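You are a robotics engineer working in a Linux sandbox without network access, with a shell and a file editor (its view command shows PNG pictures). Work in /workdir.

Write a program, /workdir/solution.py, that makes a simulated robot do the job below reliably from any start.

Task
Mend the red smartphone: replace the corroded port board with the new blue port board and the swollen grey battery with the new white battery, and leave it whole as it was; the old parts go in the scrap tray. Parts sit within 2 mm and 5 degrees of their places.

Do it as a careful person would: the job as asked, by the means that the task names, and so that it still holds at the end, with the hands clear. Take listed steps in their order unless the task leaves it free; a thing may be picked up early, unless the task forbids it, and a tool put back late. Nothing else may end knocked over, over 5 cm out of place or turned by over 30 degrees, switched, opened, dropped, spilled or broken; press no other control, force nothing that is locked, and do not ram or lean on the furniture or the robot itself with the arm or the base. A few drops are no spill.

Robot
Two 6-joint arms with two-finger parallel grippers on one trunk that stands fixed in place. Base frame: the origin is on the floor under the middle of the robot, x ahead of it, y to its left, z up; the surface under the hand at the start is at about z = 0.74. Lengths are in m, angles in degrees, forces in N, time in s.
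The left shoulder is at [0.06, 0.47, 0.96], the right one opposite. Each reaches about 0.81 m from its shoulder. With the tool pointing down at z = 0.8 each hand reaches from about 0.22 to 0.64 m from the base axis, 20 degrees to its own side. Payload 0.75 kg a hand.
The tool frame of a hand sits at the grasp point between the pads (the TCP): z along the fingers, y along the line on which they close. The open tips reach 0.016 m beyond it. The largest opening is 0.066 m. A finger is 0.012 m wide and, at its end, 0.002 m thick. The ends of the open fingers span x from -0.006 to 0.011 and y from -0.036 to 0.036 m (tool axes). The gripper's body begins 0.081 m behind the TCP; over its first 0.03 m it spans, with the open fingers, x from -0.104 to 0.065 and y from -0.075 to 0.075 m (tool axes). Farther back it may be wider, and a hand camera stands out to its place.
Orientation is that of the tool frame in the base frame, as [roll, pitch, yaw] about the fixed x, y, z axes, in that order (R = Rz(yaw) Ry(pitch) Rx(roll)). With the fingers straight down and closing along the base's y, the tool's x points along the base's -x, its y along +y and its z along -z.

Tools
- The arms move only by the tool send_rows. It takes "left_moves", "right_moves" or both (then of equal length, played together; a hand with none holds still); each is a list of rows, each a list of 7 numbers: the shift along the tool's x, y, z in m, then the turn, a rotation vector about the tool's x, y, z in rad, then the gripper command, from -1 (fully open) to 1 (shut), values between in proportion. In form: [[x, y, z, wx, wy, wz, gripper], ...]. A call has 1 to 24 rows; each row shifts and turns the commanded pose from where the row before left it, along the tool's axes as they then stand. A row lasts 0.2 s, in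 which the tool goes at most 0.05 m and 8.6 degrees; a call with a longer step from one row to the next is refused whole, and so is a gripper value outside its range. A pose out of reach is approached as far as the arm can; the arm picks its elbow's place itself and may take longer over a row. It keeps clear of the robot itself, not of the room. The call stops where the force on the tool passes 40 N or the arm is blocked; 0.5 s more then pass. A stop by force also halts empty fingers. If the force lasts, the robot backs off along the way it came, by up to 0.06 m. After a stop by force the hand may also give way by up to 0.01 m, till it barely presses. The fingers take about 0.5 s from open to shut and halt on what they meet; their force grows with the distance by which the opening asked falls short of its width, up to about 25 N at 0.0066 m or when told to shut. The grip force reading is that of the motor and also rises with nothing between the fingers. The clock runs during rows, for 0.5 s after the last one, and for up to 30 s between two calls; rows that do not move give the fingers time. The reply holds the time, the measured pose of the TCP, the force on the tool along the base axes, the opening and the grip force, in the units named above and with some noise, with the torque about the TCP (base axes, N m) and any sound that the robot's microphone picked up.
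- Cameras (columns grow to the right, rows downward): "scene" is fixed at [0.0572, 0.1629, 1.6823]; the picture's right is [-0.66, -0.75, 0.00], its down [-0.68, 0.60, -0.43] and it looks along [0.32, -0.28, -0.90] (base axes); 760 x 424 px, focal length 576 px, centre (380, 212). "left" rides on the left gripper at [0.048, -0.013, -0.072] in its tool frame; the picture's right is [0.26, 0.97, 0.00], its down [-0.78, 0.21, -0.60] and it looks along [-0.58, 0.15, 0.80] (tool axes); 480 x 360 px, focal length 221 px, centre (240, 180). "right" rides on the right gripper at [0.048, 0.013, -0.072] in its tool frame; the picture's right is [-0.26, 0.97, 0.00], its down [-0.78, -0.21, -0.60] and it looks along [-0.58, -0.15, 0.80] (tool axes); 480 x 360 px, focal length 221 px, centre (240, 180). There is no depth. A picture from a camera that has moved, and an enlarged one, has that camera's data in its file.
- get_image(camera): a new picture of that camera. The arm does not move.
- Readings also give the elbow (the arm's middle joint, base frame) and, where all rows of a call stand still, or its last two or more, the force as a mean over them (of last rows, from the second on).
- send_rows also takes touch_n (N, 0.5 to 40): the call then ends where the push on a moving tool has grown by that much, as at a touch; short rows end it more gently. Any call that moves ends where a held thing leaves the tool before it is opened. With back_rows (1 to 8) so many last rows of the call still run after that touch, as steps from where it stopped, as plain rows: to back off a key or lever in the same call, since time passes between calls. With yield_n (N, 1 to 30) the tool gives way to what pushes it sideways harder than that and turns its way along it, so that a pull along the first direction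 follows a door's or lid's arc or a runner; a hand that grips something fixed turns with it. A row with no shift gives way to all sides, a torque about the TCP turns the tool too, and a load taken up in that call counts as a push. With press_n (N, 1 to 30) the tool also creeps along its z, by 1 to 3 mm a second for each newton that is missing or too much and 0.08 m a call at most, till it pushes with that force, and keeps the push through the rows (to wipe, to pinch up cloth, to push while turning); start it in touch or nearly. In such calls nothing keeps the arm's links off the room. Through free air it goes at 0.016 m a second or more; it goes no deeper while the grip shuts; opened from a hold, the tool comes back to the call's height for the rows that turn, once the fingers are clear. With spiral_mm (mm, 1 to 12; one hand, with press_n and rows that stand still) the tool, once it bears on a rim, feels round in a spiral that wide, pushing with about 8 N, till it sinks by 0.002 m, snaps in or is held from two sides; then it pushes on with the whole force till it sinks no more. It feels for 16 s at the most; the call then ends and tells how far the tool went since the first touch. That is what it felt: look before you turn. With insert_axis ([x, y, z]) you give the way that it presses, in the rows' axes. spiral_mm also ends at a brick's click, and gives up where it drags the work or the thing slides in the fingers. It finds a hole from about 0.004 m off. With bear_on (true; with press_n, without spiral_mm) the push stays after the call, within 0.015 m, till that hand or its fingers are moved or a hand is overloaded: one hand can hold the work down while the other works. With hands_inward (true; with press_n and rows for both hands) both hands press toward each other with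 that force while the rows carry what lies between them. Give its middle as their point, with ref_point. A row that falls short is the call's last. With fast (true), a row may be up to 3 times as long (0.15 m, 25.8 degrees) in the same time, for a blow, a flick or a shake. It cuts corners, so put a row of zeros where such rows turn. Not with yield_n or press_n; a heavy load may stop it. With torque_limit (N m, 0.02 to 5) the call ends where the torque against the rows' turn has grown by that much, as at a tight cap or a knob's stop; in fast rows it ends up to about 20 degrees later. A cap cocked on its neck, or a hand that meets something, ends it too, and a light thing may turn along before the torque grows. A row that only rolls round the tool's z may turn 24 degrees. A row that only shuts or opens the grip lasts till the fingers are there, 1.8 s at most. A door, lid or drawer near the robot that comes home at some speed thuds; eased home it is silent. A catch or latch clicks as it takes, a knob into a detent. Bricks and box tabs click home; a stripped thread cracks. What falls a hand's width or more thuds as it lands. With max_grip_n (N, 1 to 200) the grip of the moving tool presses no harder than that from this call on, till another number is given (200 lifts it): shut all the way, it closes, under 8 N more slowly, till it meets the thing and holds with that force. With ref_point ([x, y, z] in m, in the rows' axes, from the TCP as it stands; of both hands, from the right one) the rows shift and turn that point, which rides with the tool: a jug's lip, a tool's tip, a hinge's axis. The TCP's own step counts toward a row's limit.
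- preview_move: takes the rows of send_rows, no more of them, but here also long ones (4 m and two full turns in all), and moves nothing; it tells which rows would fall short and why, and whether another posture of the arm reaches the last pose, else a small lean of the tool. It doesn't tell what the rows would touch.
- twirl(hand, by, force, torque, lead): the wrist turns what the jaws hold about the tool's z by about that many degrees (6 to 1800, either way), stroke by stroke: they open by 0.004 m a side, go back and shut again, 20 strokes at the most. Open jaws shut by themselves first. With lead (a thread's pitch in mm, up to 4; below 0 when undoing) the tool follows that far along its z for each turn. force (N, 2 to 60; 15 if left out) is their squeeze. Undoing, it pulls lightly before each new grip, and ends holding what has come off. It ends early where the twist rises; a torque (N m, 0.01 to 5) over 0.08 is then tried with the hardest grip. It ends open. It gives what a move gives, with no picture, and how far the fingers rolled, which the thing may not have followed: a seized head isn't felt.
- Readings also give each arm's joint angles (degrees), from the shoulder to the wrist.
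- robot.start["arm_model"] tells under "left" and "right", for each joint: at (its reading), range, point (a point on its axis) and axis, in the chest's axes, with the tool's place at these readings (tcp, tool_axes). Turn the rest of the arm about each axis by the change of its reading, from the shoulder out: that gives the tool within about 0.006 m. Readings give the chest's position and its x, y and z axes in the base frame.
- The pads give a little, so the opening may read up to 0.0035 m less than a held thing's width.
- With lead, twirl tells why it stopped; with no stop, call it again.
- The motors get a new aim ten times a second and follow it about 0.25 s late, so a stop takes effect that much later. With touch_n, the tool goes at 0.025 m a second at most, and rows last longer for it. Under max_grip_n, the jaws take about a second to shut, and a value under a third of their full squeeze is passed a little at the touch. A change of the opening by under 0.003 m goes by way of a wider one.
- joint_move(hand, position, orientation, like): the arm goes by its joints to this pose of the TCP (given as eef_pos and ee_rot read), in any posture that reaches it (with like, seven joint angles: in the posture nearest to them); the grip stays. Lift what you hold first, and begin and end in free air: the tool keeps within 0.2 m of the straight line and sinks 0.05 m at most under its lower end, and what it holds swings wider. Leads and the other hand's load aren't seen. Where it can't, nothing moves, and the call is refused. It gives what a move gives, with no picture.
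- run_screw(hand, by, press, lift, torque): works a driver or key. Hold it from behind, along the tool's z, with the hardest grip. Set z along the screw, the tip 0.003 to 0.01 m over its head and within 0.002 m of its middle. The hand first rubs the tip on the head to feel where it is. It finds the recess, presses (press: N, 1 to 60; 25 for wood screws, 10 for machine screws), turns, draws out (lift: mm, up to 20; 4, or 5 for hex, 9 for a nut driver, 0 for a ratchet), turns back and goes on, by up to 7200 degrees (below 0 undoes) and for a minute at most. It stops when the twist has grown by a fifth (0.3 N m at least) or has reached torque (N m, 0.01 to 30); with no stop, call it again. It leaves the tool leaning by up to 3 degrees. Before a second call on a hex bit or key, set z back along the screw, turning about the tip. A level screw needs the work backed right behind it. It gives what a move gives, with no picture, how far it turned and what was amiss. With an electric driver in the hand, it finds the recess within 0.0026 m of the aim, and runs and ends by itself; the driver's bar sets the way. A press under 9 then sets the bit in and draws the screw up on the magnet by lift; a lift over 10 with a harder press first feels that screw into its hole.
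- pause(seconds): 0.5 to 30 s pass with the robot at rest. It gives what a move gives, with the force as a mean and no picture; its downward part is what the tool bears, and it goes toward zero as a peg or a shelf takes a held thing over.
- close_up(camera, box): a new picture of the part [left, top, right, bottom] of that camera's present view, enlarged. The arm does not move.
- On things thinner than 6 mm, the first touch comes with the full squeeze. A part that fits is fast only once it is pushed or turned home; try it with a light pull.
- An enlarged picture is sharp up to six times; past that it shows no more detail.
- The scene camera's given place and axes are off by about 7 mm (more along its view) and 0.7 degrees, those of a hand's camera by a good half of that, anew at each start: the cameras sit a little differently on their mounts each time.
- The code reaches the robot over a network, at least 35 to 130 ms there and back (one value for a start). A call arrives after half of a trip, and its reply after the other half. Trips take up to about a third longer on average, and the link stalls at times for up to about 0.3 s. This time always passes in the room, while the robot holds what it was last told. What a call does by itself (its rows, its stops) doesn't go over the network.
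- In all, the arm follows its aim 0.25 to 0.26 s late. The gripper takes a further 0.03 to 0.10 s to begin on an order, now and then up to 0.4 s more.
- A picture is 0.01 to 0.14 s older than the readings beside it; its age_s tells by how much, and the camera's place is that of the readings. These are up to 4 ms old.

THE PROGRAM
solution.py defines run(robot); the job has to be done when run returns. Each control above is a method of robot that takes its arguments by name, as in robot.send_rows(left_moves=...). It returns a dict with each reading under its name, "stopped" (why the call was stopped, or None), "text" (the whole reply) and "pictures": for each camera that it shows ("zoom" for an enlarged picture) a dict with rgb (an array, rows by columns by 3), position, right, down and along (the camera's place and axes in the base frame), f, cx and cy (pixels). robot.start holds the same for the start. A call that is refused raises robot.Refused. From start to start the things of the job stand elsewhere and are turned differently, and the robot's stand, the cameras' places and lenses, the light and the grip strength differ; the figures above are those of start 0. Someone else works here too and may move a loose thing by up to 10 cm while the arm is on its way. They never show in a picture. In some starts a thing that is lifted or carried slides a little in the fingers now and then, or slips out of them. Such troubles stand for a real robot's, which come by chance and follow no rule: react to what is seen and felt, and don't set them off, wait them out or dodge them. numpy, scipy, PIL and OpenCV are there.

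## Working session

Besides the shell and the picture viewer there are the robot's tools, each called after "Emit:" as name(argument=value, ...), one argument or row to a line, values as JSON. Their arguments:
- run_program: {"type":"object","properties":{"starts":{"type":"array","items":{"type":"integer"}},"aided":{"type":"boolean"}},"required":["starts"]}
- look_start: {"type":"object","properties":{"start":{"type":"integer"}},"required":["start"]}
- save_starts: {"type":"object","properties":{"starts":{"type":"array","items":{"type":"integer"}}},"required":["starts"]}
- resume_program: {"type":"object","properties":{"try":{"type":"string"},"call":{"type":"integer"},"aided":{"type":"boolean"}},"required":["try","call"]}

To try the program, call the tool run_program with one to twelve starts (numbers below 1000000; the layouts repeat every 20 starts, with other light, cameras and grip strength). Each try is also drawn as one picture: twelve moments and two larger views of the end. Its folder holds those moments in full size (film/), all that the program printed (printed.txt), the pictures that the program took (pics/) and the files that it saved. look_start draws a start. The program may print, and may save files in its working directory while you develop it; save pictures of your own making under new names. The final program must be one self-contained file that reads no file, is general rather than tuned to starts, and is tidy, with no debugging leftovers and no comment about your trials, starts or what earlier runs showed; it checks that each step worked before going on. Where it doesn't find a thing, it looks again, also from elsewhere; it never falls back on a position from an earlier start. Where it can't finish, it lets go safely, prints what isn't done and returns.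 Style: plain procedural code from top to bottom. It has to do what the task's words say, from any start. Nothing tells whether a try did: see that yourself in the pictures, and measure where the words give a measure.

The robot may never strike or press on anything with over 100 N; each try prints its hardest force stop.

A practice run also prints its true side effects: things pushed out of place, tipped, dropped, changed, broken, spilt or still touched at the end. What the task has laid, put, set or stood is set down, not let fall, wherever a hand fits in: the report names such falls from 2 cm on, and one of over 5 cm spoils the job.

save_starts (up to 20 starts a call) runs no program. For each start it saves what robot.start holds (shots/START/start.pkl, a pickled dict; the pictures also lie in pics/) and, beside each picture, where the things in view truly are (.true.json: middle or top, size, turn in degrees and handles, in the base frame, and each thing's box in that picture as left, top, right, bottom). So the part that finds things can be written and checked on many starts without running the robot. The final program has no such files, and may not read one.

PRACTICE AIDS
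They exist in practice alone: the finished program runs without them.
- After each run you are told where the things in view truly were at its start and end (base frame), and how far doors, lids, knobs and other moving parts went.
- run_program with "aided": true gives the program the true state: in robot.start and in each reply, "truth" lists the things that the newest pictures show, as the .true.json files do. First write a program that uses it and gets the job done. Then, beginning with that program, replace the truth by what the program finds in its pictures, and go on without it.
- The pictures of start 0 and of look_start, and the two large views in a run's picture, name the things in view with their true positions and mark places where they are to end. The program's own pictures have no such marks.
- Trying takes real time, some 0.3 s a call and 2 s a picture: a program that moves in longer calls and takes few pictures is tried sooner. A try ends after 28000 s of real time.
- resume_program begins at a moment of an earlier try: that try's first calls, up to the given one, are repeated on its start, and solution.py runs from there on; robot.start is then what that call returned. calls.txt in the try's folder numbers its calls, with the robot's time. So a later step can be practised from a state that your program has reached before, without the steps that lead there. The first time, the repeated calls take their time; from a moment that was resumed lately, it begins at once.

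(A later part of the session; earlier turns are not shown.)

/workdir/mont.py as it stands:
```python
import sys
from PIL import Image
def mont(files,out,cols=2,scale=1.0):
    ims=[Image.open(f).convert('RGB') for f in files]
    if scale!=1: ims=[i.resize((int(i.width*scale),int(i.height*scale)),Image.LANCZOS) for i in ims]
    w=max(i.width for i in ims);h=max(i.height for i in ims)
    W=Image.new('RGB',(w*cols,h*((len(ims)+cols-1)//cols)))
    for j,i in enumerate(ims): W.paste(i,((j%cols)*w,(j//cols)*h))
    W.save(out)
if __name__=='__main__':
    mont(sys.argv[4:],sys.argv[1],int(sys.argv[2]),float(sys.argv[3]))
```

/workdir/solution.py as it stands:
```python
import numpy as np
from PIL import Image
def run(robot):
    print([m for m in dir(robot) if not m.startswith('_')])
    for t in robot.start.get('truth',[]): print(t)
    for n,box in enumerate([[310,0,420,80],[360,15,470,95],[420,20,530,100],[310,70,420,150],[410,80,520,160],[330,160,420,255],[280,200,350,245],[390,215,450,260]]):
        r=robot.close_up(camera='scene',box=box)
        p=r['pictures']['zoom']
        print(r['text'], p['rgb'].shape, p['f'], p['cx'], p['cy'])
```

View /workdir/pics/a.png

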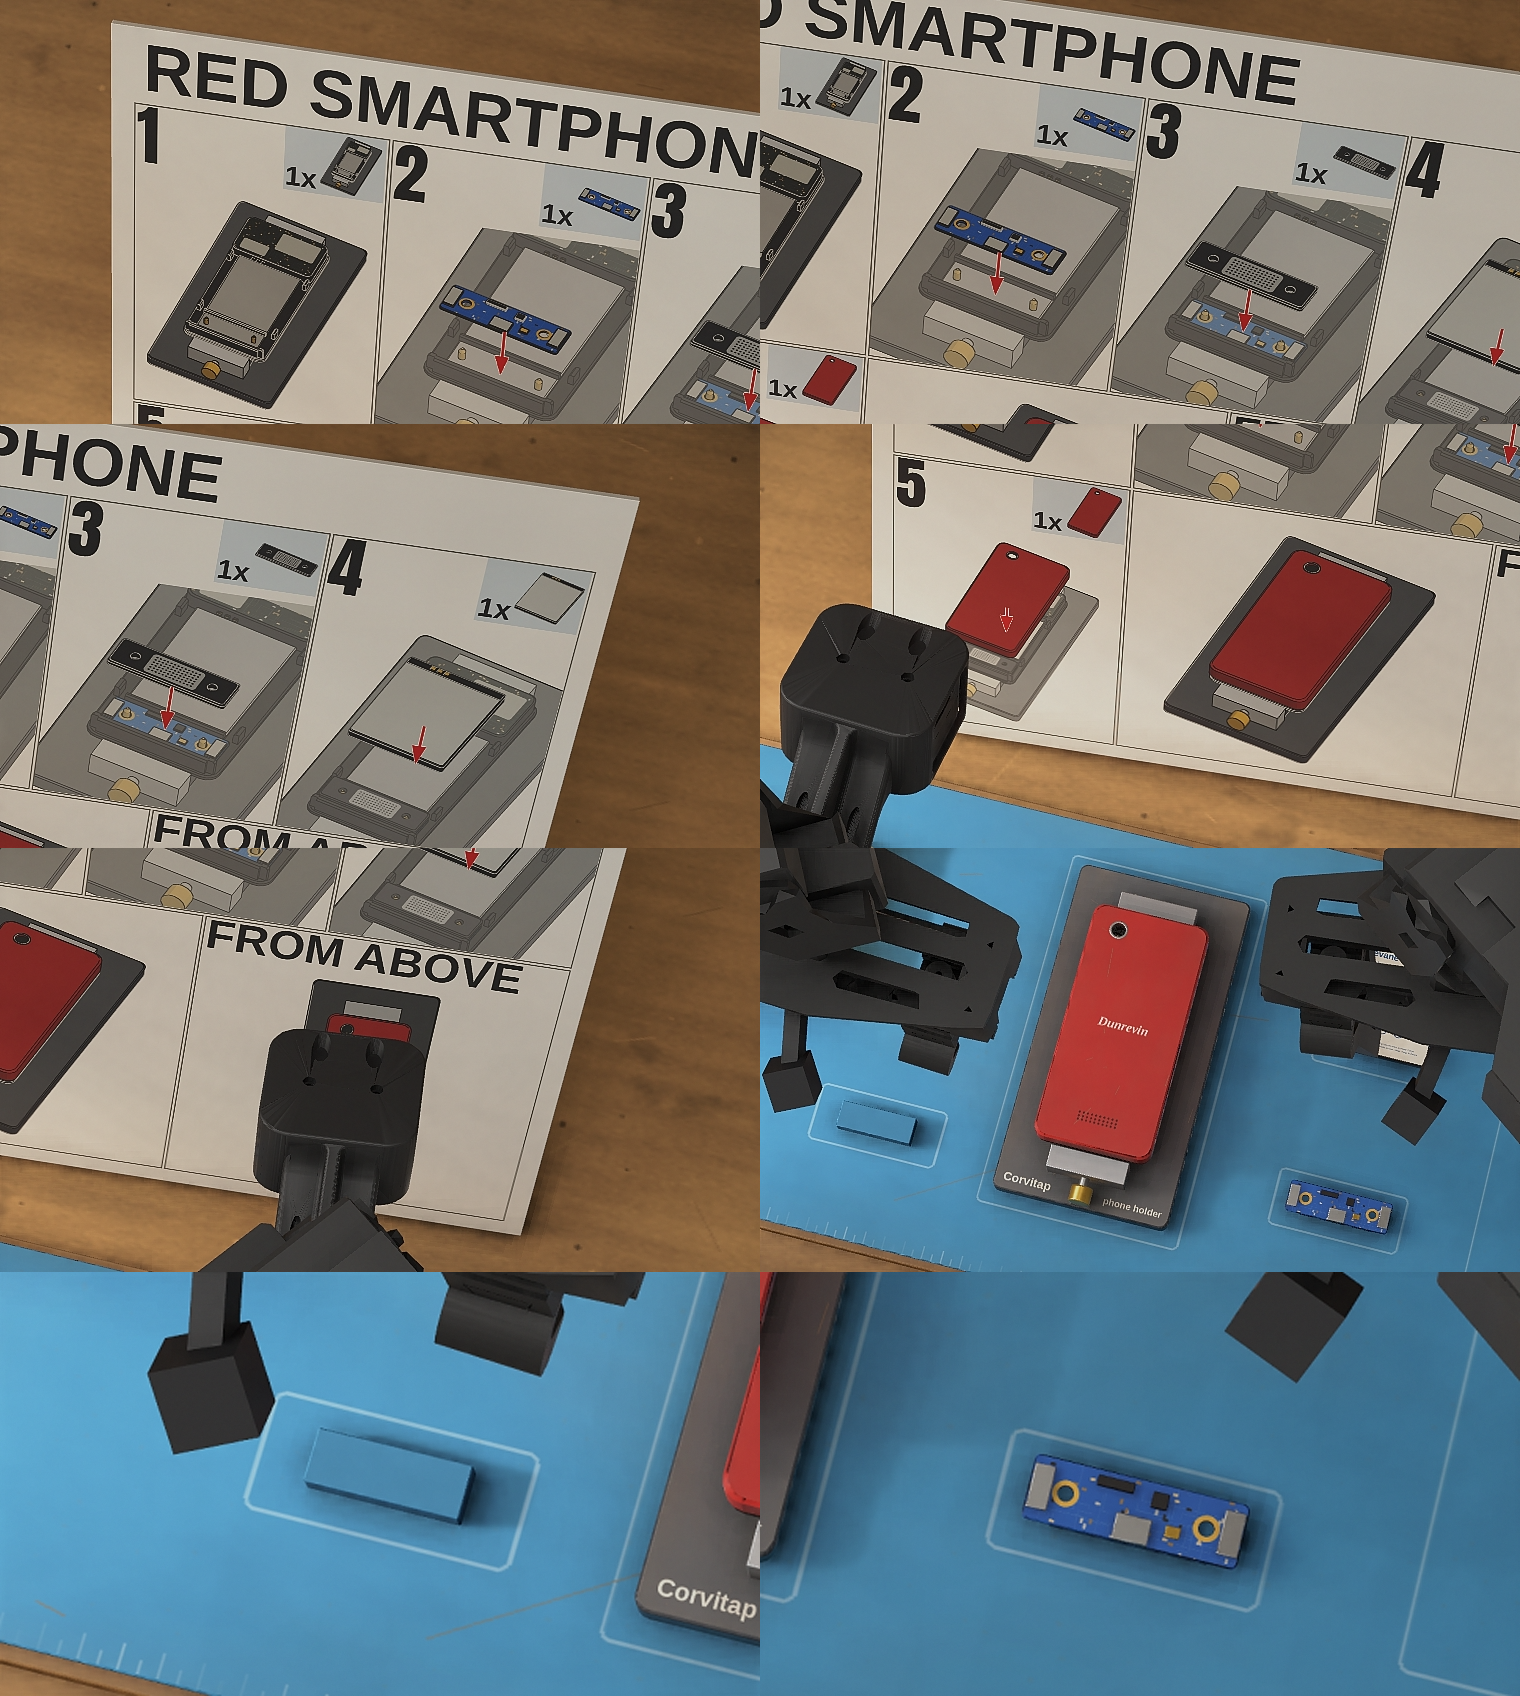

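```bash
cd /workdir; python3 -c "
import pickle,json,numpy as np
np.set_printoptions(precision=4,suppress=True,linewidth=160)
for i in range(20):
    s=pickle.load(open(f'shots/{i}/start.pkl','rb'))
    m=s['arm_model']
    P=np.array(m['right']['point'])
    p=s['pictures']
    print(i,m['left']['point'][1],m['right']['point'][1],round(np.linalg.norm(P[3]-P[1]),4),round(np.linalg.norm(P[5]-P[3]),4),round(np.linalg.norm(P[5]-m['right']['tcp']),4),s['left_eef_pos'],s['right_eef_pos'],p['scene']['position'],p['scene']['f'],p['left']['f'],p['right']['f'], s['chest position'])
"; cat runs/002_start2/calls.txt; cat runs/002_start2/pics/001_zoom.json
```

```text
0 [0.06, 0.47, 0.0] [0.06, -0.47, 0.0] 0.3059 0.3 0.1997 [0.3283, 0.1316, 1.0499] [0.3634, -0.2059, 1.0273] [0.0572 0.1629 1.6823] 576.5 221.2 221.2 [-0.0001, -0.0001, 0.9601]
1 [0.06, 0.47, 0.0] [0.06, -0.47, 0.0] 0.3058 0.3 0.1997 [0.3744, 0.1858, 1.0129] [0.3143, -0.1618, 1.0327] [0.1392 0.4679 1.5127] 557.3 221.2 221.2 [0.0, 0.0001, 0.96]
2 [0.06, 0.47, 0.0] [0.06, -0.47, 0.0] 0.3059 0.3 0.1997 [0.2745, 0.0926, 1.0573] [0.3166, -0.1564, 1.0409] [ 0.0123 -0.1201  2.013 ] 582.5 221.2 221.2 [-0.0, 0.0, 0.9599]
3 [0.06, 0.47, 0.0] [0.06, -0.47, 0.0] 0.3059 0.3 0.1998 [0.3273, 0.1328, 1.0004] [0.3253, -0.1388, 1.0459] [0.0611 0.4552 1.5512] 582.5 221.2 221.2 [0.0001, 0.0, 0.96]
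4 [0.06, 0.47, 0.0] [0.06, -0.47, 0.0] 0.3059 0.3 0.1997 [0.3365, 0.1082, 1.0206] [0.3957, -0.2858, 1.0627] [-0.0089 -0.3513  1.5324] 534.0 221.2 221.2 [0.0002, 0.0001, 0.9601]
5 [0.06, 0.47, 0.0] [0.06, -0.47, 0.0] 0.3059 0.3 0.1997 [0.2847, 0.0532, 1.0493] [0.4175, -0.3007, 1.0595] [-0.1815  0.3676  1.4454] 582.5 221.2 221.2 [0.0001, 0.0001, 0.9598]
6 [0.06, 0.47, 0.0] [0.06, -0.47, 0.0] 0.3059 0.3 0.1997 [0.2872, 0.036, 1.0494] [0.4098, -0.3839, 1.035] [0.2214 0.4827 1.4253] 519.4 221.2 221.2 [-0.0001, -0.0, 0.96]
7 [0.06, 0.47, 0.0] [0.06, -0.47, 0.0] 0.3059 0.3 0.1997 [0.2769, 0.0861, 1.0868] [0.3171, -0.1563, 1.0347] [0.0593 0.7119 1.7795] 582.5 221.2 221.2 [0.0, -0.0001, 0.96]
8 [0.06, 0.47, 0.0] [0.06, -0.47, 0.0] 0.3058 0.3 0.1997 [0.3241, 0.1401, 0.9995] [0.2692, -0.1054, 1.0579] [-0.2477  0.4408  1.3501] 582.5 221.2 221.2 [-0.0001, -0.0001, 0.96]
9 [0.06, 0.47, 0.0] [0.06, -0.47, 0.0] 0.3059 0.3 0.1997 [0.3502, 0.0378, 0.9608] [0.413, -0.3866, 1.0677] [ 0.2018 -0.1363  1.6738] 484.8 221.2 221.2 [-0.0001, -0.0, 0.9598]
10 [0.06, 0.47, 0.0] [0.06, -0.47, 0.0] 0.3058 0.3 0.1997 [0.352, 0.0177, 0.9605] [0.391, -0.3105, 1.0152] [-0.156   0.4937  1.7743] 582.5 221.2 221.2 [-0.0, 0.0001, 0.9599]
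11 [0.06, 0.47, 0.0] [0.06, -0.47, 0.0] 0.3058 0.3 0.1997 [0.2704, 0.1032, 1.0564] [0.2727, -0.0957, 1.0822] [0.1829 0.6961 1.3782] 582.5 221.2 221.2 [0.0, 0.0, 0.9601]
12 [0.06, 0.47, 0.0] [0.06, -0.47, 0.0] 0.3059 0.3001 0.1997 [0.342, 0.0876, 1.0037] [0.3087, -0.1726, 1.0758] [-0.2756  0.7074  2.104 ] 582.5 221.2 221.2 [0.0001, -0.0, 0.9598]
13 [0.06, 0.47, 0.0] [0.06, -0.47, 0.0] 0.3059 0.3 0.1997 [0.2614, 0.126, 1.0911] [0.3146, -0.1612, 1.0715] [0.1257 0.6225 1.451 ] 582.5 221.2 221.2 [0.0, -0.0002, 0.96]
14 [0.06, 0.47, 0.0] [0.06, -0.47, 0.0] 0.3059 0.3 0.1998 [0.3139, 0.1632, 1.0579] [0.3338, -0.1151, 1.0299] [ 0.0909 -0.1045  1.6678] 490.6 221.2 221.2 [-0.0001, 0.0, 0.9602]
15 [0.06, 0.47, 0.0] [0.06, -0.47, 0.0] 0.3059 0.2999 0.1997 [0.3272, 0.1341, 1.0459] [0.4258, -0.2301, 0.9836] [0.0666 1.1938 1.8326] 582.5 221.2 221.2 [-0.0, 0.0, 0.96]
16 [0.06, 0.47, 0.0] [0.06, -0.47, 0.0] 0.3059 0.3001 0.1997 [0.2726, 0.0996, 1.0664] [0.3493, -0.2303, 1.0706] [0.0827 0.9713 1.4464] 582.5 221.2 221.2 [0.0001, 0.0, 0.9601]
17 [0.06, 0.47, 0.0] [0.06, -0.47, 0.0] 0.3058 0.3 0.1997 [0.3968, 0.126, 0.9623] [0.3531, -0.2233, 1.0226] [ 0.0875 -0.0059  1.6808] 531.2 221.2 221.2 [-0.0001, -0.0001, 0.9601]
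18 [0.06, 0.47, 0.0] [0.06, -0.47, 0.0] 0.3059 0.3 0.1998 [0.3166, 0.1587, 1.0448] [0.3792, -0.1726, 0.9868] [-0.0366  0.6392  1.812 ] 582.5 221.2 221.2 [-0.0, 0.0001, 0.9601]
19 [0.06, 0.47, 0.0] [0.06, -0.47, 0.0] 0.3059 0.3 0.1997 [0.3661, 0.1994, 1.0033] [0.3082, -0.174, 1.0635] [-0.2433  0.6337  2.1798] 582.5 221.2 221.2 [-0.0, -0.0, 0.96]
1 0.1 s close_up
2 0.1 s close_up
3 0.2 s close_up
4 0.3 s close_up
5 0.4 s close_up
6 0.4 s close_up
7 0.5 s close_up
8 0.6 s close_up
{"position": [0.0123, -0.1201, 2.013], "right": [0.2486, -0.9686, 0.0], "down": [-0.9354, -0.2401, -0.2594], "along": [0.2513, 0.0645, -0.9658], "f": 3087.1, "cx": 459.5, "cy": 1123.6, "age_s": 0.089}
```

View /workdir/runs/002_start2/film.png

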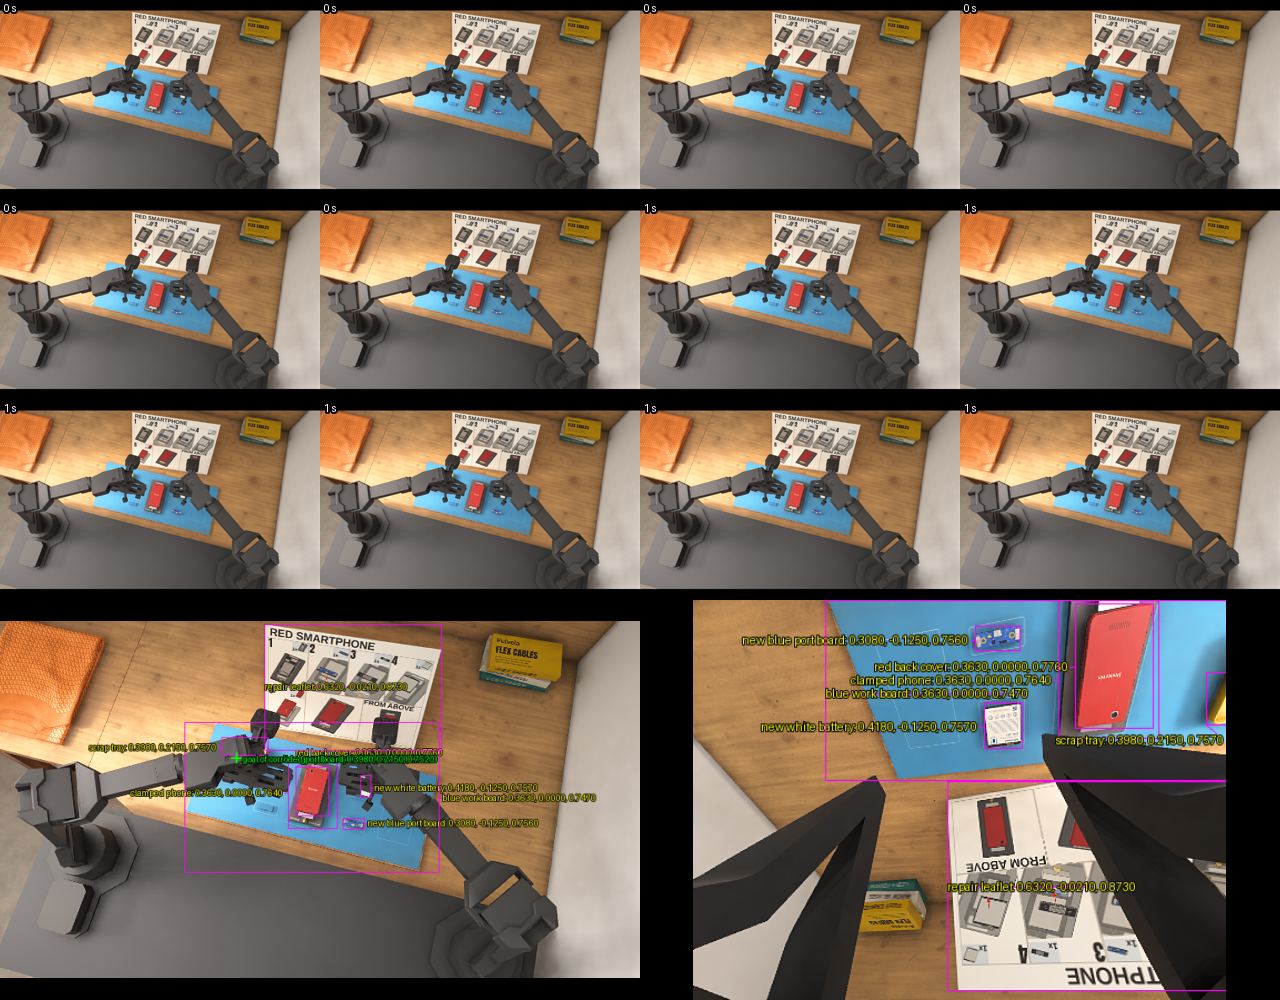

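```bash
cd /workdir; mkdir -p dev; cat > dev/base0.py <<'EOF'
import numpy as np, pickle, os, time
from scipy.spatial.transform import Rotation as Rot
np.set_printoptions(precision=4,suppress=True,linewidth=160)
def pose(p,R):
    T=np.eye(4);T[:3,:3]=R;T[:3,3]=p;return T
def read(r,h):
    return pose(r[h+'_eef_pos'],Rot.from_euler('xyz',r[h+'_ee_rot'],degrees=True).as_matrix())
DOWN=np.diag([-1.,1,-1])
def tool(pitch=0,yaw=0):
    return Rot.from_euler('z',yaw,degrees=True).as_matrix()@Rot.from_euler('y',-pitch,degrees=True).as_matrix()@DOWN
def rows_to(A,B,g,step=0.03,n=None):
    rv=Rot.from_matrix(A[:3,:3].T@B[:3,:3]).as_rotvec()
    d=B[:3,3]-A[:3,3]
    n=n or int(max(1,np.ceil(np.linalg.norm(d)/step),np.ceil(np.linalg.norm(rv)/0.1)))
    out=[];R=A[:3,:3]
    for i in range(n):
        out.append([*map(float,R.T@d/n),*map(float,rv/n),float(g)])
        R=R@Rot.from_rotvec(rv/n).as_matrix()
    return out
EOF
cat dev/base0.py > solution.py; cat >> solution.py <<'EOF'
def run(robot):
    print(os.getcwd(), os.path.exists('/workdir/dev/base0.py'))
    r=robot.start
    h='right'
    C=read(r,h)
    def go(B,g=-1,**k):
        nonlocal C
        r=robot.send_rows(**{h+'_moves':rows_to(C,B,g)},**k)
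        C=B
        M=read(r,h)
        print('t',r['clock'],'cmd',B[:3,3],'err',(M[:3,3]-B[:3,3])*1000,np.degrees(Rot.from_matrix(M[:3,:3]@B[:3,:3].T).as_rotvec()).round(2),r[h+'_ft_force'],r[h+'_width'],r['stopped'],list(r['pictures']))
        return r
    L=read(r,'left');L2=pose([0.3,0.25,1.0],DOWN)
    r=robot.send_rows(left_moves=rows_to(L,L2,-1))
    print(r['text'])
    r=go(pose([0.363,0,0.9],DOWN))
    print(r['text'])
    print(r.keys())
    for i in range(3): go(C)
    robot.get_image(camera=h)
    go(pose([0.363,0,0.84],DOWN))
    r=robot.get_image(camera=h)
    print(r['text'],r.keys())
    for ax in range(3):
        for s in [1]*6+[-1]*12+[1]*6:
            B=C.copy();B[ax,3]+=s*0.001
            go(B)
    for g in (-1,-0.6,0,1):
        go(C,g);go(C,g)
        robot.get_image(camera=h)
        robot.close_up(camera=h,box=[140,80,340,230])
    print(robot.preview_move(right_moves=rows_to(C,pose([0.463,0,0.79],DOWN),-1,n=1))['text'])
    print(robot.preview_move(right_moves=rows_to(C,pose([0.463,0,0.79],tool(10)),-1,n=1))['text'])
    print(robot.preview_move(right_moves=rows_to(C,pose([0.463,0,0.79],tool(15)),-1,n=1))['text'])
EOF
```

```text
(no output)
```

Emit:
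run_program(
  starts=[2],
  aided=true,
)

```text
start 2: the program ran to its end; ended at 72 s after 99 calls; force stops 0; side effects: none; picture: runs/003_start2/film.png
truly, at the start (base frame, m): new blue port board middle [0.308, -0.125, 0.756], turned -90.0 degrees; new white battery middle [0.418, -0.125, 0.757], turned -90.0 degrees; red back cover middle [0.363, 0.0, 0.776], turned -90.0 degrees; scrap tray top [0.398, 0.215, 0.752], turned -90.0 degrees; clamped phone middle [0.363, 0.0, 0.764], turned -90.0 degrees; blue work board middle [0.363, 0.0, 0.747], turned -90.0 degrees; scrap tray middle [0.398, 0.215, 0.757], turned -90.0 degrees; repair leaflet middle [0.632, -0.021, 0.873], turned -85.0 degrees
truly, at the end (base frame, m): new blue port board middle [0.308, -0.125, 0.756], turned -90.0 degrees; new white battery middle [0.418, -0.125, 0.757], turned -90.0 degrees; red back cover middle [0.363, 0.0, 0.776], turned -90.0 degrees; scrap tray top [0.398, 0.215, 0.752], turned -90.0 degrees; clamped phone middle [0.363, 0.0, 0.764], turned -90.0 degrees; blue work board middle [0.363, 0.0, 0.747], turned -90.0 degrees; scrap tray middle [0.398, 0.215, 0.757], turned -90.0 degrees; repair leaflet middle [0.632, -0.021, 0.873], turned -85.0 degrees
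one []
t 53.8 cmd [0.363 0.    0.841] err [ 0.9 -0.3  1.1] [-0.4 -0.   0.1] [-4.4, -6.9, 2.0] 0.0661 None []
t 54.6 cmd [0.363 0.    0.84 ] err [1.6 0.8 2.1] [-0.1 -0.2  0.1] [-1.4, 0.1, 1.8] 0.0661 None []
t 55.3 cmd [0.363 0.    0.839] err [1.6 0.8 3. ] [ 0.  -0.2  0.1] [-4.3, -6.0, 1.4] 0.0661 None []
t 56.1 cmd [0.363 0.    0.838] err [1.6 0.9 3.9] [ 0.  -0.2  0.1] [-3.1, -5.2, 1.7] 0.0661 None []
t 56.9 cmd [0.363 0.    0.837] err [1.8 1.2 4.4] [ 0.  -0.2  0.1] [-1.8, -5.1, 2.5] 0.0661 None []
t 57.7 cmd [0.363 0.    0.836] err [1.6 1.2 3.6] [ 0.2 -0.3  0.1] [2.5, 4.3, 3.1] 0.0661 None []
t 58.5 cmd [0.363 0.    0.835] err [1.7 1.3 4.4] [ 0.2 -0.3  0.1] [1.8, 1.3, 2.4] 0.0661 None []
t 59.2 cmd [0.363 0.    0.834] err [1.9 1.6 5.1] [ 0.3 -0.4  0.1] [2.0, 1.7, 2.3] 0.0661 None []
t 60.0 cmd [0.363 0.    0.835] err [2.  1.5 3.5] [ 0.2 -0.3  0.1] [-3.8, -4.6, 1.4] 0.0661 None []
t 60.8 cmd [0.363 0.    0.836] err [2.  1.4 2.3] [ 0.2 -0.3  0.1] [0.2, -1.7, 2.1] 0.0661 None []
t 61.6 cmd [0.363 0.    0.837] err [1.4 0.9 1.4] [ 0.  -0.2  0.1] [-2.2, -1.8, 0.6] 0.0661 None []
t 62.4 cmd [0.363 0.    0.838] err [1.  0.2 0.1] [-0.2 -0.   0.1] [-4.8, -8.6, -0.2] 0.0661 None []
t 63.2 cmd [0.363 0.    0.839] err [ 0.7 -0.3 -0.8] [-0.4  0.1  0.1] [-7.7, -12.7, -1.4] 0.0661 None []
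t 64.0 cmd [0.363 0.    0.84 ] err [ 0.7 -0.2 -1.7] [-0.4  0.1  0.1] [-3.9, -5.8, 0.3] 0.0661 None []
t 64.7 cmd [0.363 0.    0.84 ] err [ 0.7 -0.2 -1.7] [-0.4  0.1  0.1] [-3.8, -6.5, 0.1] 0.0661 None []
t 65.5 cmd [0.363 0.    0.84 ] err [ 0.8 -0.1 -1.7] [-0.4 -0.   0.1] [-4.6, -6.3, -0.4] 0.0661 None []
t 66.7 cmd [0.363 0.    0.84 ] err [ 0.4 -0.7 -0.5] [-0.5  0.2  0.1] [-8.0, -13.2, -0.2] 0.0531 None []
t 67.4 cmd [0.363 0.    0.84 ] err [ 0.5 -0.6 -0.4] [-0.5  0.1  0.1] [-7.7, -12.0, -0.2] 0.0531 None []
t 68.6 cmd [0.363 0.    0.84 ] err [ 1.4 -0.1 -0.6] [-0.4 -0.1  0.1] [0.8, 0.6, 1.4] 0.0328 None []
t 69.3 cmd [0.363 0.    0.84 ] err [ 1.4 -0.1 -0.6] [-0.4 -0.1  0.1] [0.8, 1.2, 1.1] 0.0328 None []
t 70.5 cmd [0.363 0.    0.84 ] err [ 1.2 -0.3 -0.6] [-0.4 -0.   0.1] [-4.5, -6.1, 0.8] 0.0 None []
t 71.3 cmd [0.363 0.    0.84 ] err [ 1.2 -0.2 -0.6] [-0.4 -0.   0.1] [-5.1, -6.5, 0.6] 0.0 None []
right hand would fall short: row 1 (row 1: joint 2 at its end (1 is at the shoulder); short by 0.031 m and 0.0 degrees; no clear posture reaches the last pose from here; it does with the tool turned by [30.0, 0.0, 0.0] degrees about the base axes)
every row is in reach
every row is in reach
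```

```bash
cd /workdir; head -112 runs/003_start2/printed.txt | cut -c1-150; ls runs/003_start2/pics/*.png; python3 mont.py pics/a.png 3 1 $(ls runs/003_start2/pics/*.png | grep -v 000_)
```

```text
/workdir/runs/003_start2 True
clock: 1.8
left_eef_pos: [0.3012, 0.2484, 0.9969]
left_ee_rot: [179.9, -0.4, -179.8]
left_ft_force: [4.8, -5.0, 1.6]
left_torque: [0.04, 0.12, 0.08]
left_width: 0.0662
left_gripper_force: 0.0
left_joint angles: [42.4, -4.4, 0.0, 107.3, 0.2, 77.5, 42.5]
left_elbow: [0.0887, 0.4421, 1.2656]
right_eef_pos: [0.3165, -0.1568, 1.041]
right_ee_rot: [-179.0, -0.9, -179.7]
right_ft_force: [-2.2, -2.7, -1.9]
right_torque: [0.12, -0.02, 0.05]
right_width: 0.0661
right_gripper_force: 0.0
right_joint angles: [50.7, 9.8, 0.0, 81.1, 0.1, 90.5, 50.3]
right_elbow: [0.127, -0.3824, 1.243]
left joints allow a turn about the tool's z of: [210.0, -130.0]
chest position: [-0.0, 0.0, 0.9599]
chest axes: [[1.0, 0.0, 0.0], [0.0, 1.0, 0.0], [0.0, 0.0, 1.0]]
t 4.0 cmd [0.363 0.    0.9  ] err [ 0.9 -2.5  0. ] [-0.3  0.1  0.3] [-8.9, -14.9, -2.0] 0.0661 None []
clock: 4.0
left_eef_pos: [0.3007, 0.2496, 0.9963]
left_ee_rot: [-179.8, -0.4, -179.9]
left_ft_force: [2.4, -4.0, -0.2]
left_torque: [-0.02, -0.08, 0.07]
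left_width: 0.0662
left_gripper_force: 0.1
left_joint angles: [42.2, -4.7, 0.0, 107.8, 0.5, 77.2, 42.1]
left_elbow: [0.0832, 0.448, 1.2642]
right_eef_pos: [0.3639, -0.0025, 0.9]
right_ee_rot: [-179.7, -0.1, -179.7]
right_ft_force: [-8.9, -14.9, -2.0]
right_torque: [0.12, 0.03, 0.1]
right_width: 0.0661
right_gripper_force: 0.0
right_joint angles: [57.0, 46.9, 0.0, 47.3, 0.0, 86.2, 56.7]
right_elbow: [0.2012, -0.254, 1.1218]
right joints allow a turn about the tool's z of: [110.0, -230.0]
chest position: [-0.0, 0.0, 0.9599]
chest axes: [[1.0, 0.0, 0.0], [0.0, 1.0, 0.0], [0.0, 0.0, 1.0]]
dict_keys(['stopped', 'text', 'clock', 'left_eef_pos', 'left_ee_rot', 'left_ft_force', 'left_torque', 'left_width', 'left_gripper_force', 'left_joint 
t 4.7 cmd [0.363 0.    0.9  ] err [ 0.8 -1.8 -0.7] [-0.3  0.1  0.2] [-8.4, -14.7, -1.6] 0.0661 None []
t 5.5 cmd [0.363 0.    0.9  ] err [ 0.9 -1.7 -0.7] [-0.3  0.1  0.2] [-8.0, -14.2, -1.0] 0.0661 None []
t 6.3 cmd [0.363 0.    0.9  ] err [ 0.9 -1.6 -0.6] [-0.3  0.1  0.2] [-8.4, -12.3, -1.5] 0.0661 None []
t 7.6 cmd [0.363 0.    0.84 ] err [2.7 1.2 6.2] [ 0.4 -0.3  0.2] [1.3, 2.7, 3.1] 0.0661 None []
taken dict_keys(['stopped', 'text', 'taken', 'truth', 'pictures'])
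t 8.4 cmd [0.364 0.    0.84 ] err [1.3 0.6 2.8] [ 0.1 -0.2  0.2] [-5.0, -7.5, 0.9] 0.0661 None []
t 9.2 cmd [0.365 0.    0.84 ] err [0.1 0.4 2.1] [-0.1 -0.1  0.2] [-7.6, -11.1, 0.5] 0.0661 None []
t 10.0 cmd [0.366 0.    0.84 ] err [-1.   0.   1.4] [-0.1 -0.   0.2] [-8.0, -11.3, 1.4] 0.0661 None []
t 10.8 cmd [0.367 0.    0.84 ] err [-1.5  0.6  0.6] [-0.3  0.1  0.2] [-9.5, -13.8, 0.1] 0.0661 None []
t 11.5 cmd [0.368 0.    0.84 ] err [-2.4  0.7  0.6] [-0.2 -0.   0.2] [-7.5, -11.7, 0.2] 0.0661 None []
t 12.3 cmd [0.369 0.    0.84 ] err [-3.   1.1  0.5] [-0.3  0.1  0.2] [-9.6, -13.8, 0.8] 0.0661 None []
t 13.1 cmd [0.368 0.    0.84 ] err [-1.9  1.2  0.6] [-0.3  0.1  0.2] [-9.3, -13.4, 0.8] 0.0661 None []
t 13.9 cmd [0.367 0.    0.84 ] err [-0.8  1.3  0.6] [-0.2 -0.   0.2] [-1.5, -3.2, 2.1] 0.0661 None []
t 14.7 cmd [0.366 0.    0.84 ] err [0.3 1.8 0.3] [-0.1 -0.   0.2] [1.9, 3.3, 1.6] 0.0661 None []
t 15.4 cmd [0.365 0.    0.84 ] err [1.4 1.9 0.2] [-0.1 -0.1  0.2] [3.0, 4.5, 0.7] 0.0661 None []
t 16.2 cmd [0.364 0.    0.84 ] err [ 2.1  1.1 -1.2] [-0.2 -0.   0.2] [5.0, 6.5, 0.7] 0.0661 None []
t 17.0 cmd [0.363 0.    0.84 ] err [ 2.5 -0.1 -3.3] [-0.4  0.1  0.2] [6.0, 9.3, 1.0] 0.0661 None []
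t 17.8 cmd [0.362 0.    0.84 ] err [ 2.7 -0.9 -5.3] [-0.6  0.3  0.2] [6.8, 10.6, -0.1] 0.0661 None []
t 18.6 cmd [0.361 0.    0.84 ] err [ 2.9 -1.4 -6.9] [-0.7  0.3  0.1] [6.9, 11.1, -1.5] 0.0661 None []
t 19.4 cmd [0.36 0.   0.84] err [ 2.7 -1.6 -7.8] [-0.8  0.4  0.1] [7.5, 11.4, -1.3] 0.0661 None []
t 20.1 cmd [0.359 0.    0.84 ] err [ 3.3 -1.5 -7.9] [-0.8  0.4  0.1] [8.8, 11.7, -0.7] 0.0661 None []
t 20.9 cmd [0.358 0.    0.84 ] err [ 2.8 -1.6 -9.6] [-0.9  0.5  0.1] [9.0, 13.7, -1.1] 0.0661 None []
t 21.7 cmd [0.357 0.    0.84 ] err [  2.2  -2.  -11.3] [-1.1   0.6   0.11] [10.0, 15.3, -2.5] 0.0661 None []
t 22.5 cmd [0.358 0.    0.84 ] err [  1.2  -1.9 -11.2] [-1.1  0.5  0.1] [4.0, 5.8, -3.0] 0.0661 None []
t 23.3 cmd [0.359 0.    0.84 ] err [ -0.1  -2.3 -11. ] [-1.2   0.6   0.11] [-0.8, -2.2, -2.8] 0.0661 None []
t 24.1 cmd [0.36 0.   0.84] err [ -1.2  -2.5 -10.8] [-1.2   0.6   0.11] [-2.5, -3.5, -3.0] 0.0661 None []
t 24.8 cmd [0.361 0.    0.84 ] err [-1.9 -2.  -9.3] [-1.2   0.6   0.11] [-3.5, -5.8, -2.6] 0.0661 None []
t 25.6 cmd [0.362 0.    0.84 ] err [-2.9 -2.1 -9.1] [-1.2   0.6   0.11] [-2.2, -5.1, -3.6] 0.0661 None []
t 26.4 cmd [0.363 0.    0.84 ] err [-3.  -0.8 -7.2] [-1.   0.5  0.1] [-5.3, -6.9, -1.6] 0.0661 None []
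t 27.2 cmd [0.363 0.001 0.84 ] err [-2.5 -0.8 -5.3] [-0.8  0.3  0.1] [-6.6, -9.0, -1.1] 0.0661 None []
t 27.9 cmd [0.363 0.002 0.84 ] err [-1.6 -0.6 -2.7] [-0.6  0.2  0.1] [-7.9, -11.0, -0.9] 0.0661 None []
t 28.7 cmd [0.363 0.003 0.84 ] err [-0.8 -0.3 -0.2] [-0.3 -0.   0.1] [-8.8, -13.2, 0.0] 0.0661 None []
t 29.5 cmd [0.363 0.004 0.84 ] err [-0.5 -0.9 -0.2] [-0.3 -0.   0.1] [-8.5, -13.2, 0.1] 0.0661 None []
t 30.3 cmd [0.363 0.005 0.84 ] err [ 0.3 -0.7  0.4] [-0.3 -0.   0.1] [-8.1, -13.8, 0.0] 0.0661 None []
t 31.1 cmd [0.363 0.006 0.84 ] err [ 1.  -0.9  0.4] [-0.3 -0.   0.1] [-9.3, -14.1, 0.7] 0.0661 None []
t 31.9 cmd [0.363 0.005 0.84 ] err [1.1 0.3 0.4] [-0.3 -0.   0.1] [-1.6, -3.7, 1.4] 0.0661 None []
t 32.6 cmd [0.363 0.004 0.84 ] err [ 1.2  1.9 -0.6] [-0.2 -0.   0.1] [4.8, 6.5, 1.3] 0.0661 None []
t 33.4 cmd [0.363 0.003 0.84 ] err [ 0.3  0.9 -4.7] [-0.5  0.1  0.1] [6.1, 10.2, 0.3] 0.0661 None []
t 34.2 cmd [0.363 0.002 0.84 ] err [-0.5  0.8 -6.7] [-0.7  0.3  0.1] [6.4, 11.8, -0.5] 0.0661 None []
t 35.0 cmd [0.363 0.001 0.84 ] err [ -1.4  -0.1 -10.3] [-1.   0.5  0.1] [9.3, 15.5, -1.0] 0.0661 None []
t 35.8 cmd [0.363 0.    0.84 ] err [ -2.2   0.1 -12.3] [-1.1   0.6   0.11] [9.4, 15.6, -3.0] 0.0661 None []
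t 36.6 cmd [ 0.363 -0.001  0.84 ] err [ -2.5   0.5 -12.3] [-1.1   0.6   0.11] [9.8, 16.1, -2.0] 0.0661 None []
t 37.3 cmd [ 0.363 -0.002  0.84 ] err [ -3.2   0.3 -11.3] [-1.2   0.6   0.11] [10.2, 15.8, -2.2] 0.0661 None []
t 38.1 cmd [ 0.363 -0.003  0.84 ] err [ -2.5   0.1 -11.2] [-1.1   0.6   0.01] [9.8, 15.3, -2.2] 0.0661 None []
t 38.9 cmd [ 0.363 -0.004  0.84 ] err [ -2.3   0.6 -11.1] [-1.1   0.6   0.11] [9.8, 14.5, -2.5] 0.0661 None []
t 39.7 cmd [ 0.363 -0.005  0.84 ] err [ -2.3   0.3 -11.7] [-1.1  0.5  0.1] [9.2, 15.6, -2.4] 0.0661 None []
t 40.5 cmd [ 0.363 -0.006  0.84 ] err [ -2.8   0.6 -11.9] [-1.1  0.5  0.1] [8.5, 14.9, -2.9] 0.0661 None []
t 41.3 cmd [ 0.363 -0.005  0.84 ] err [ -3.   -0.8 -11.8] [-1.2   0.6   0.11] [2.6, 4.8, -3.1] 0.0661 None []
t 42.1 cmd [ 0.363 -0.004  0.84 ] err [ -3.   -2.1 -11.6] [-1.2   0.6   0.11] [0.1, 1.4, -3.9] 0.0661 None []
t 42.9 cmd [ 0.363 -0.003  0.84 ] err [-2.5 -2.8 -9.8] [-1.2   0.6   0.11] [-3.2, -4.2, -2.7] 0.0661 None []
t 43.6 cmd [ 0.363 -0.002  0.84 ] err [-2. -3. -8.] [-1.   0.5  0.1] [-4.2, -4.8, -1.7] 0.0661 None []
t 44.4 cmd [ 0.363 -0.001  0.84 ] err [-0.8 -2.3 -4.6] [-0.8  0.3  0.1] [-5.9, -8.6, -2.1] 0.0661 None []
t 45.2 cmd [0.363 0.    0.84 ] err [-0.7 -2.7 -3.6] [-0.7  0.3  0.1] [-6.0, -9.2, -0.8] 0.0661 None []
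t 46.0 cmd [0.363 0.    0.841] err [ 0.5 -1.  -0.5] [-0.4  0.1  0.1] [-8.4, -12.7, -0.2] 0.0661 None []
t 46.8 cmd [0.363 0.    0.842] err [ 0.6 -0.8 -0.7] [-0.4  0.1  0.1] [-6.6, -12.0, -0.2] 0.0661 None []
t 47.5 cmd [0.363 0.    0.843] err [ 0.5 -0.8 -1.3] [-0.4  0.1  0.1] [-7.9, -11.8, -0.2] 0.0661 None []
t 48.3 cmd [0.363 0.    0.844] err [ 0.4 -1.  -2.2] [-0.5  0.1  0.1] [-5.7, -7.9, -0.9] 0.0661 None []
t 49.1 cmd [0.363 0.    0.845] err [ 0.3 -1.2 -3.1] [-0.5  0.2  0.1] [-4.2, -5.1, -0.6] 0.0661 None []
t 49.9 cmd [0.363 0.    0.846] err [ 0.1 -1.4 -3.9] [-0.6  0.2  0.1] [-3.1, -4.7, -0.5] 0.0661 None []
t 50.7 cmd [0.363 0.    0.845] err [ 0.1 -1.3 -2.9] [-0.6  0.2  0.1] [-3.9, -7.0, -0.8] 0.0661 None []
t 51.4 cmd [0.363 0.    0.844] err [ 0.4 -0.9 -1.8] [-0.5  0.1  0.1] [0.6, 1.5, 0.1] 0.0661 None []
t 52.2 cmd [0.363 0.    0.843] err [ 0.6 -0.7 -0.8] [-0.5  0.1  0.1] [-2.0, -4.7, 0.2] 0.0661 None []
t 53.0 cmd [0.363 0.    0.842] err [ 0.9 -0.4  0.2] [-0.4 -0.   0.1] [-1.9, -3.0, 0.2] 0.0661 None []
t 53.8 cmd [0.363 0.    0.841] err [ 0.9 -0.3  1.1] [-0.4 -0.   0.1] [-4.4, -6.9, 2.0] 0.0661 None []
t 54.6 cmd [0.363 0.    0.84 ] err [1.6 0.8 2.1] [-0.1 -0.2  0.1] [-1.4, 0.1, 1.8] 0.0661 None []
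t 55.3 cmd [0.363 0.    0.839] err [1.6 0.8 3. ] [ 0.  -0.2  0.1] [-4.3, -6.0, 1.4] 0.0661 None []
t 56.1 cmd [0.363 0.    0.838] err [1.6 0.9 3.9] [ 0.  -0.2  0.1] [-3.1, -5.2, 1.7] 0.0661 None []
t 56.9 cmd [0.363 0.    0.837] err [1.8 1.2 4.4] [ 0.  -0.2  0.1] [-1.8, -5.1, 2.5] 0.0661 None []
t 57.7 cmd [0.363 0.    0.836] err [1.6 1.2 3.6] [ 0.2 -0.3  0.1] [2.5, 4.3, 3.1] 0.0661 None []
runs/003_start2/pics/000_left.png
runs/003_start2/pics/000_right.png
runs/003_start2/pics/000_scene.png
runs/003_start2/pics/007_right.png
runs/003_start2/pics/009_right.png
runs/003_start2/pics/095_right.png
runs/003_start2/pics/096_zoom.png
runs/003_start2/pics/099_right.png
runs/003_start2/pics/100_zoom.png
runs/003_start2/pics/103_right.png
runs/003_start2/pics/104_zoom.png
runs/003_start2/pics/108_right.png
runs/003_start2/pics/109_zoom.png
```

View /workdir/pics/a.png

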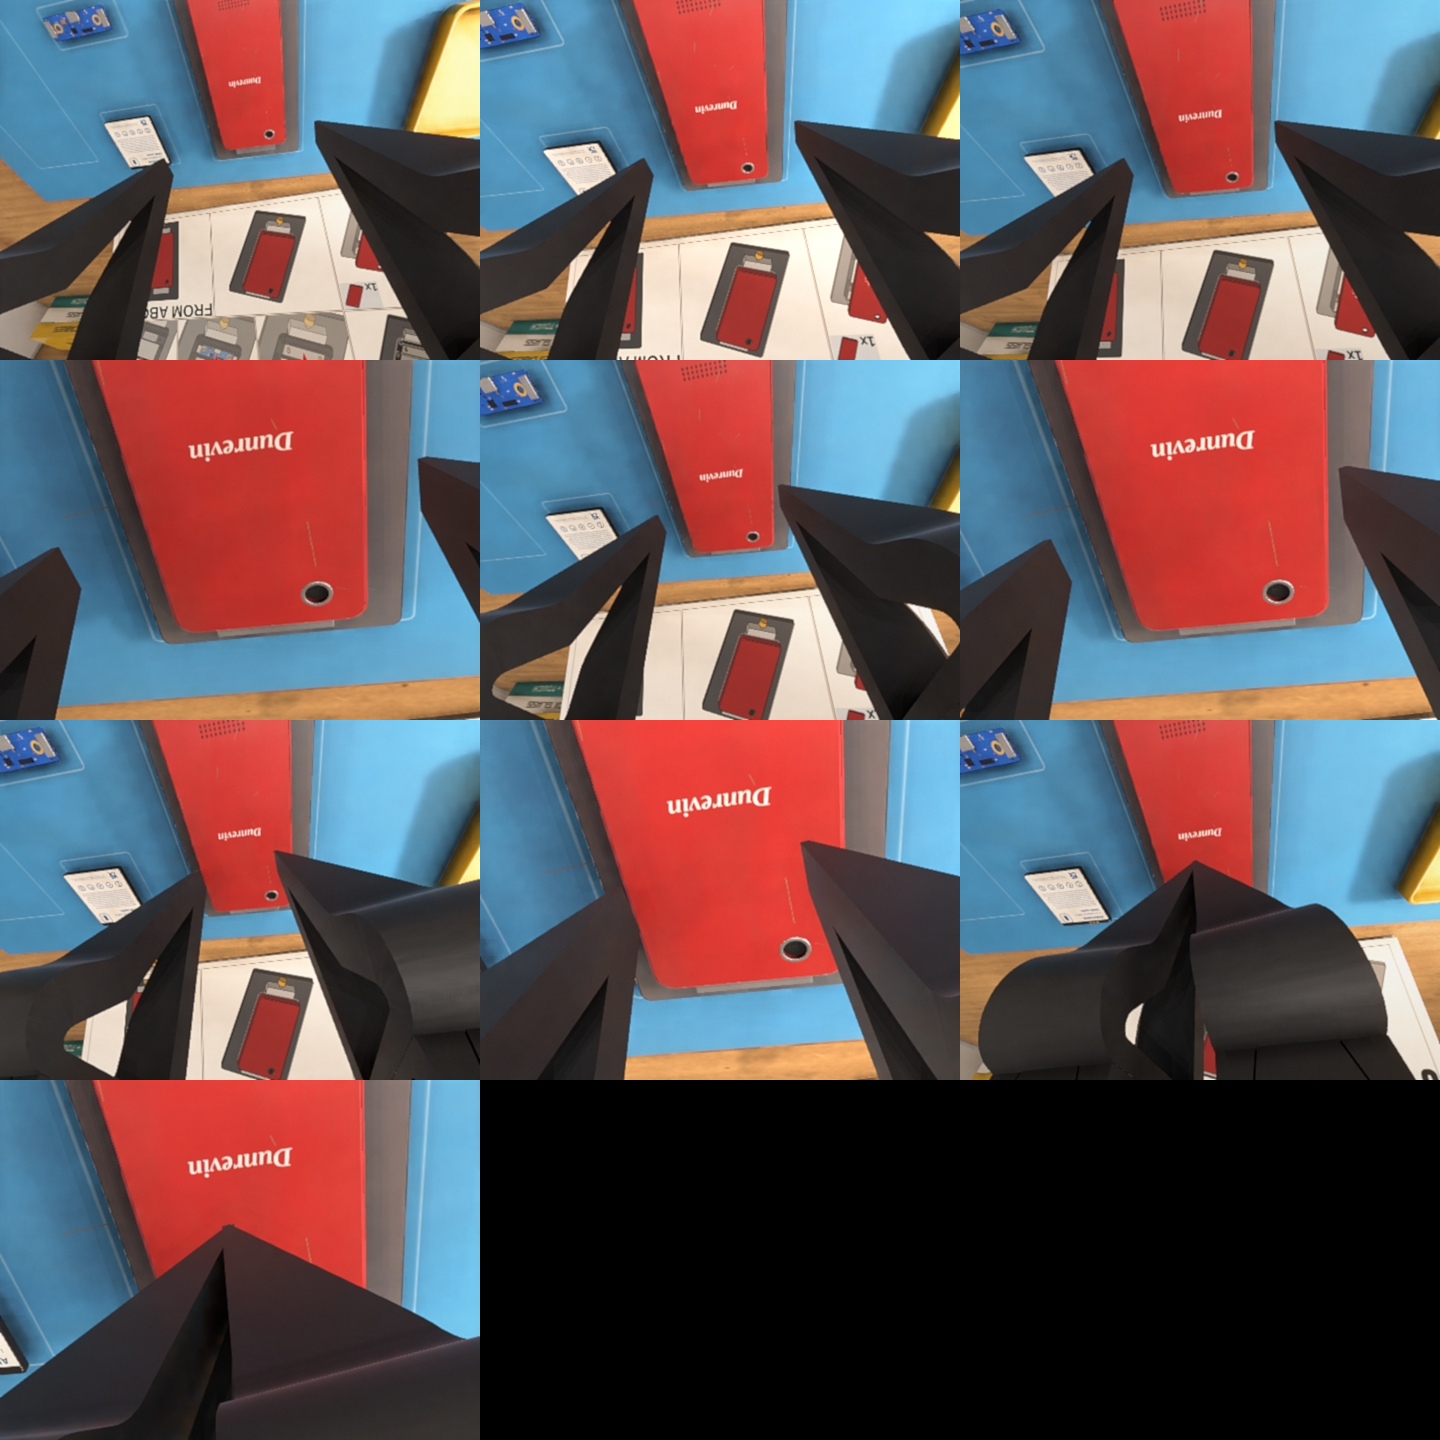

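```bash
cd /workdir; cat >> dev/base0.py <<'EOF'
J6=[0,1,3,4,5,6]
class Kin:
    def __init__(s,start,h):
        m=start['arm_model'][h]
        chest=np.array(start['chest position'])
        s.q0=np.radians(m['at'])[J6]; s.P=np.array(m['point'])[J6]+chest
        s.A=np.array(m['axis'])[J6]; s.A/=np.linalg.norm(s.A,axis=1)[:,None]
        s.T0=pose(np.array(m['tcp'])+chest,Rot.from_matrix(np.array(m['tool_axes']).T).as_matrix())
    def fk(s,q):
        T=np.eye(4);ax=[];pt=[]
        for i in range(6):
            ax.append(T[:3,:3]@s.A[i]);pt.append(T[:3,:3]@s.P[i]+T[:3,3])
            R=Rot.from_rotvec(s.A[i]*(q[i]-s.q0[i])).as_matrix()
            T=T@pose(s.P[i]-R@s.P[i],R)
        T=T@s.T0
        ax=np.array(ax);pt=np.array(pt)
        return T,np.vstack([np.cross(ax,T[:3,3]-pt).T,ax.T])
    def ik(s,T,q):
        q=np.array(q,float)
        for i in range(40):
            F,J=s.fk(q)
            e=np.r_[T[:3,3]-F[:3,3],Rot.from_matrix(T[:3,:3]@F[:3,:3].T).as_rotvec()]
            if np.abs(e).max()<1e-7:break
            d=np.linalg.solve(J.T@J+1e-8*np.eye(6),J.T@e)
            q+=d*min(1,0.3/np.abs(d).max())
        return q
EOF
cat dev/base0.py > solution.py; cat >> solution.py <<'EOF'
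def run(robot):
    t0=time.time()
    r=robot.start
    log=[]
    K={h:Kin(r,h) for h in ('left','right')}
    C={h:read(r,h) for h in K}
    Q={h:K[h].q0.copy() for h in K}
    def go(B,tag,n=None,extra=0):
        mv={}
        n=n or max(len(rows_to(C[h],B[h],-1)) for h in K)
        for h in K:
            mv[h+'_moves']=rows_to(C[h],B[h],-1,n=n)+[[0,0,0,0,0,0,-1]]*extra
            C[h]=B[h]; Q[h]=K[h].ik(B[h],Q[h])
        r=robot.send_rows(**mv)
        log.append((tag,{h:C[h].copy() for h in K},{k:v for k,v in r.items() if k not in('pictures','truth')}))
    go({'left':pose([0.42,0.10,0.9],tool(10)),'right':pose([0.42,-0.10,0.9],tool(10))},'go')
    go(C,'still')
    for j in range(6):
        q0={h:Q[h].copy() for h in K}
        for d in np.r_[np.arange(1,9),np.arange(7,-9,-1),np.arange(-7,1)]*(0.25 if j<3 else 0.3):
            e=np.zeros(6);e[j]=np.radians(d)
            go({h:K[h].fk(q0[h]+e)[0] for h in K},f'j{j}',n=1,extra=1)
    rng=np.random.default_rng(0)
    q0={h:Q[h].copy() for h in K}
    for i in range(60):
        e=np.radians(rng.uniform(-1.5,1.5,6))
        go({h:K[h].fk(q0[h]+e)[0] for h in K},'rand',n=2,extra=1)
    pickle.dump(({k:v for k,v in robot.start.items() if k!='pictures'},log),open('log.pkl','wb'))
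    print(time.time()-t0)
    t0=time.time()
    for i in range(5): robot.get_image(camera='left')
    print(time.time()-t0)
    t0=time.time()
    for i in range(5): robot.close_up(camera='left',box=[100,50,300,200])
    print(time.time()-t0)
EOF
```

```text
(no output)
```

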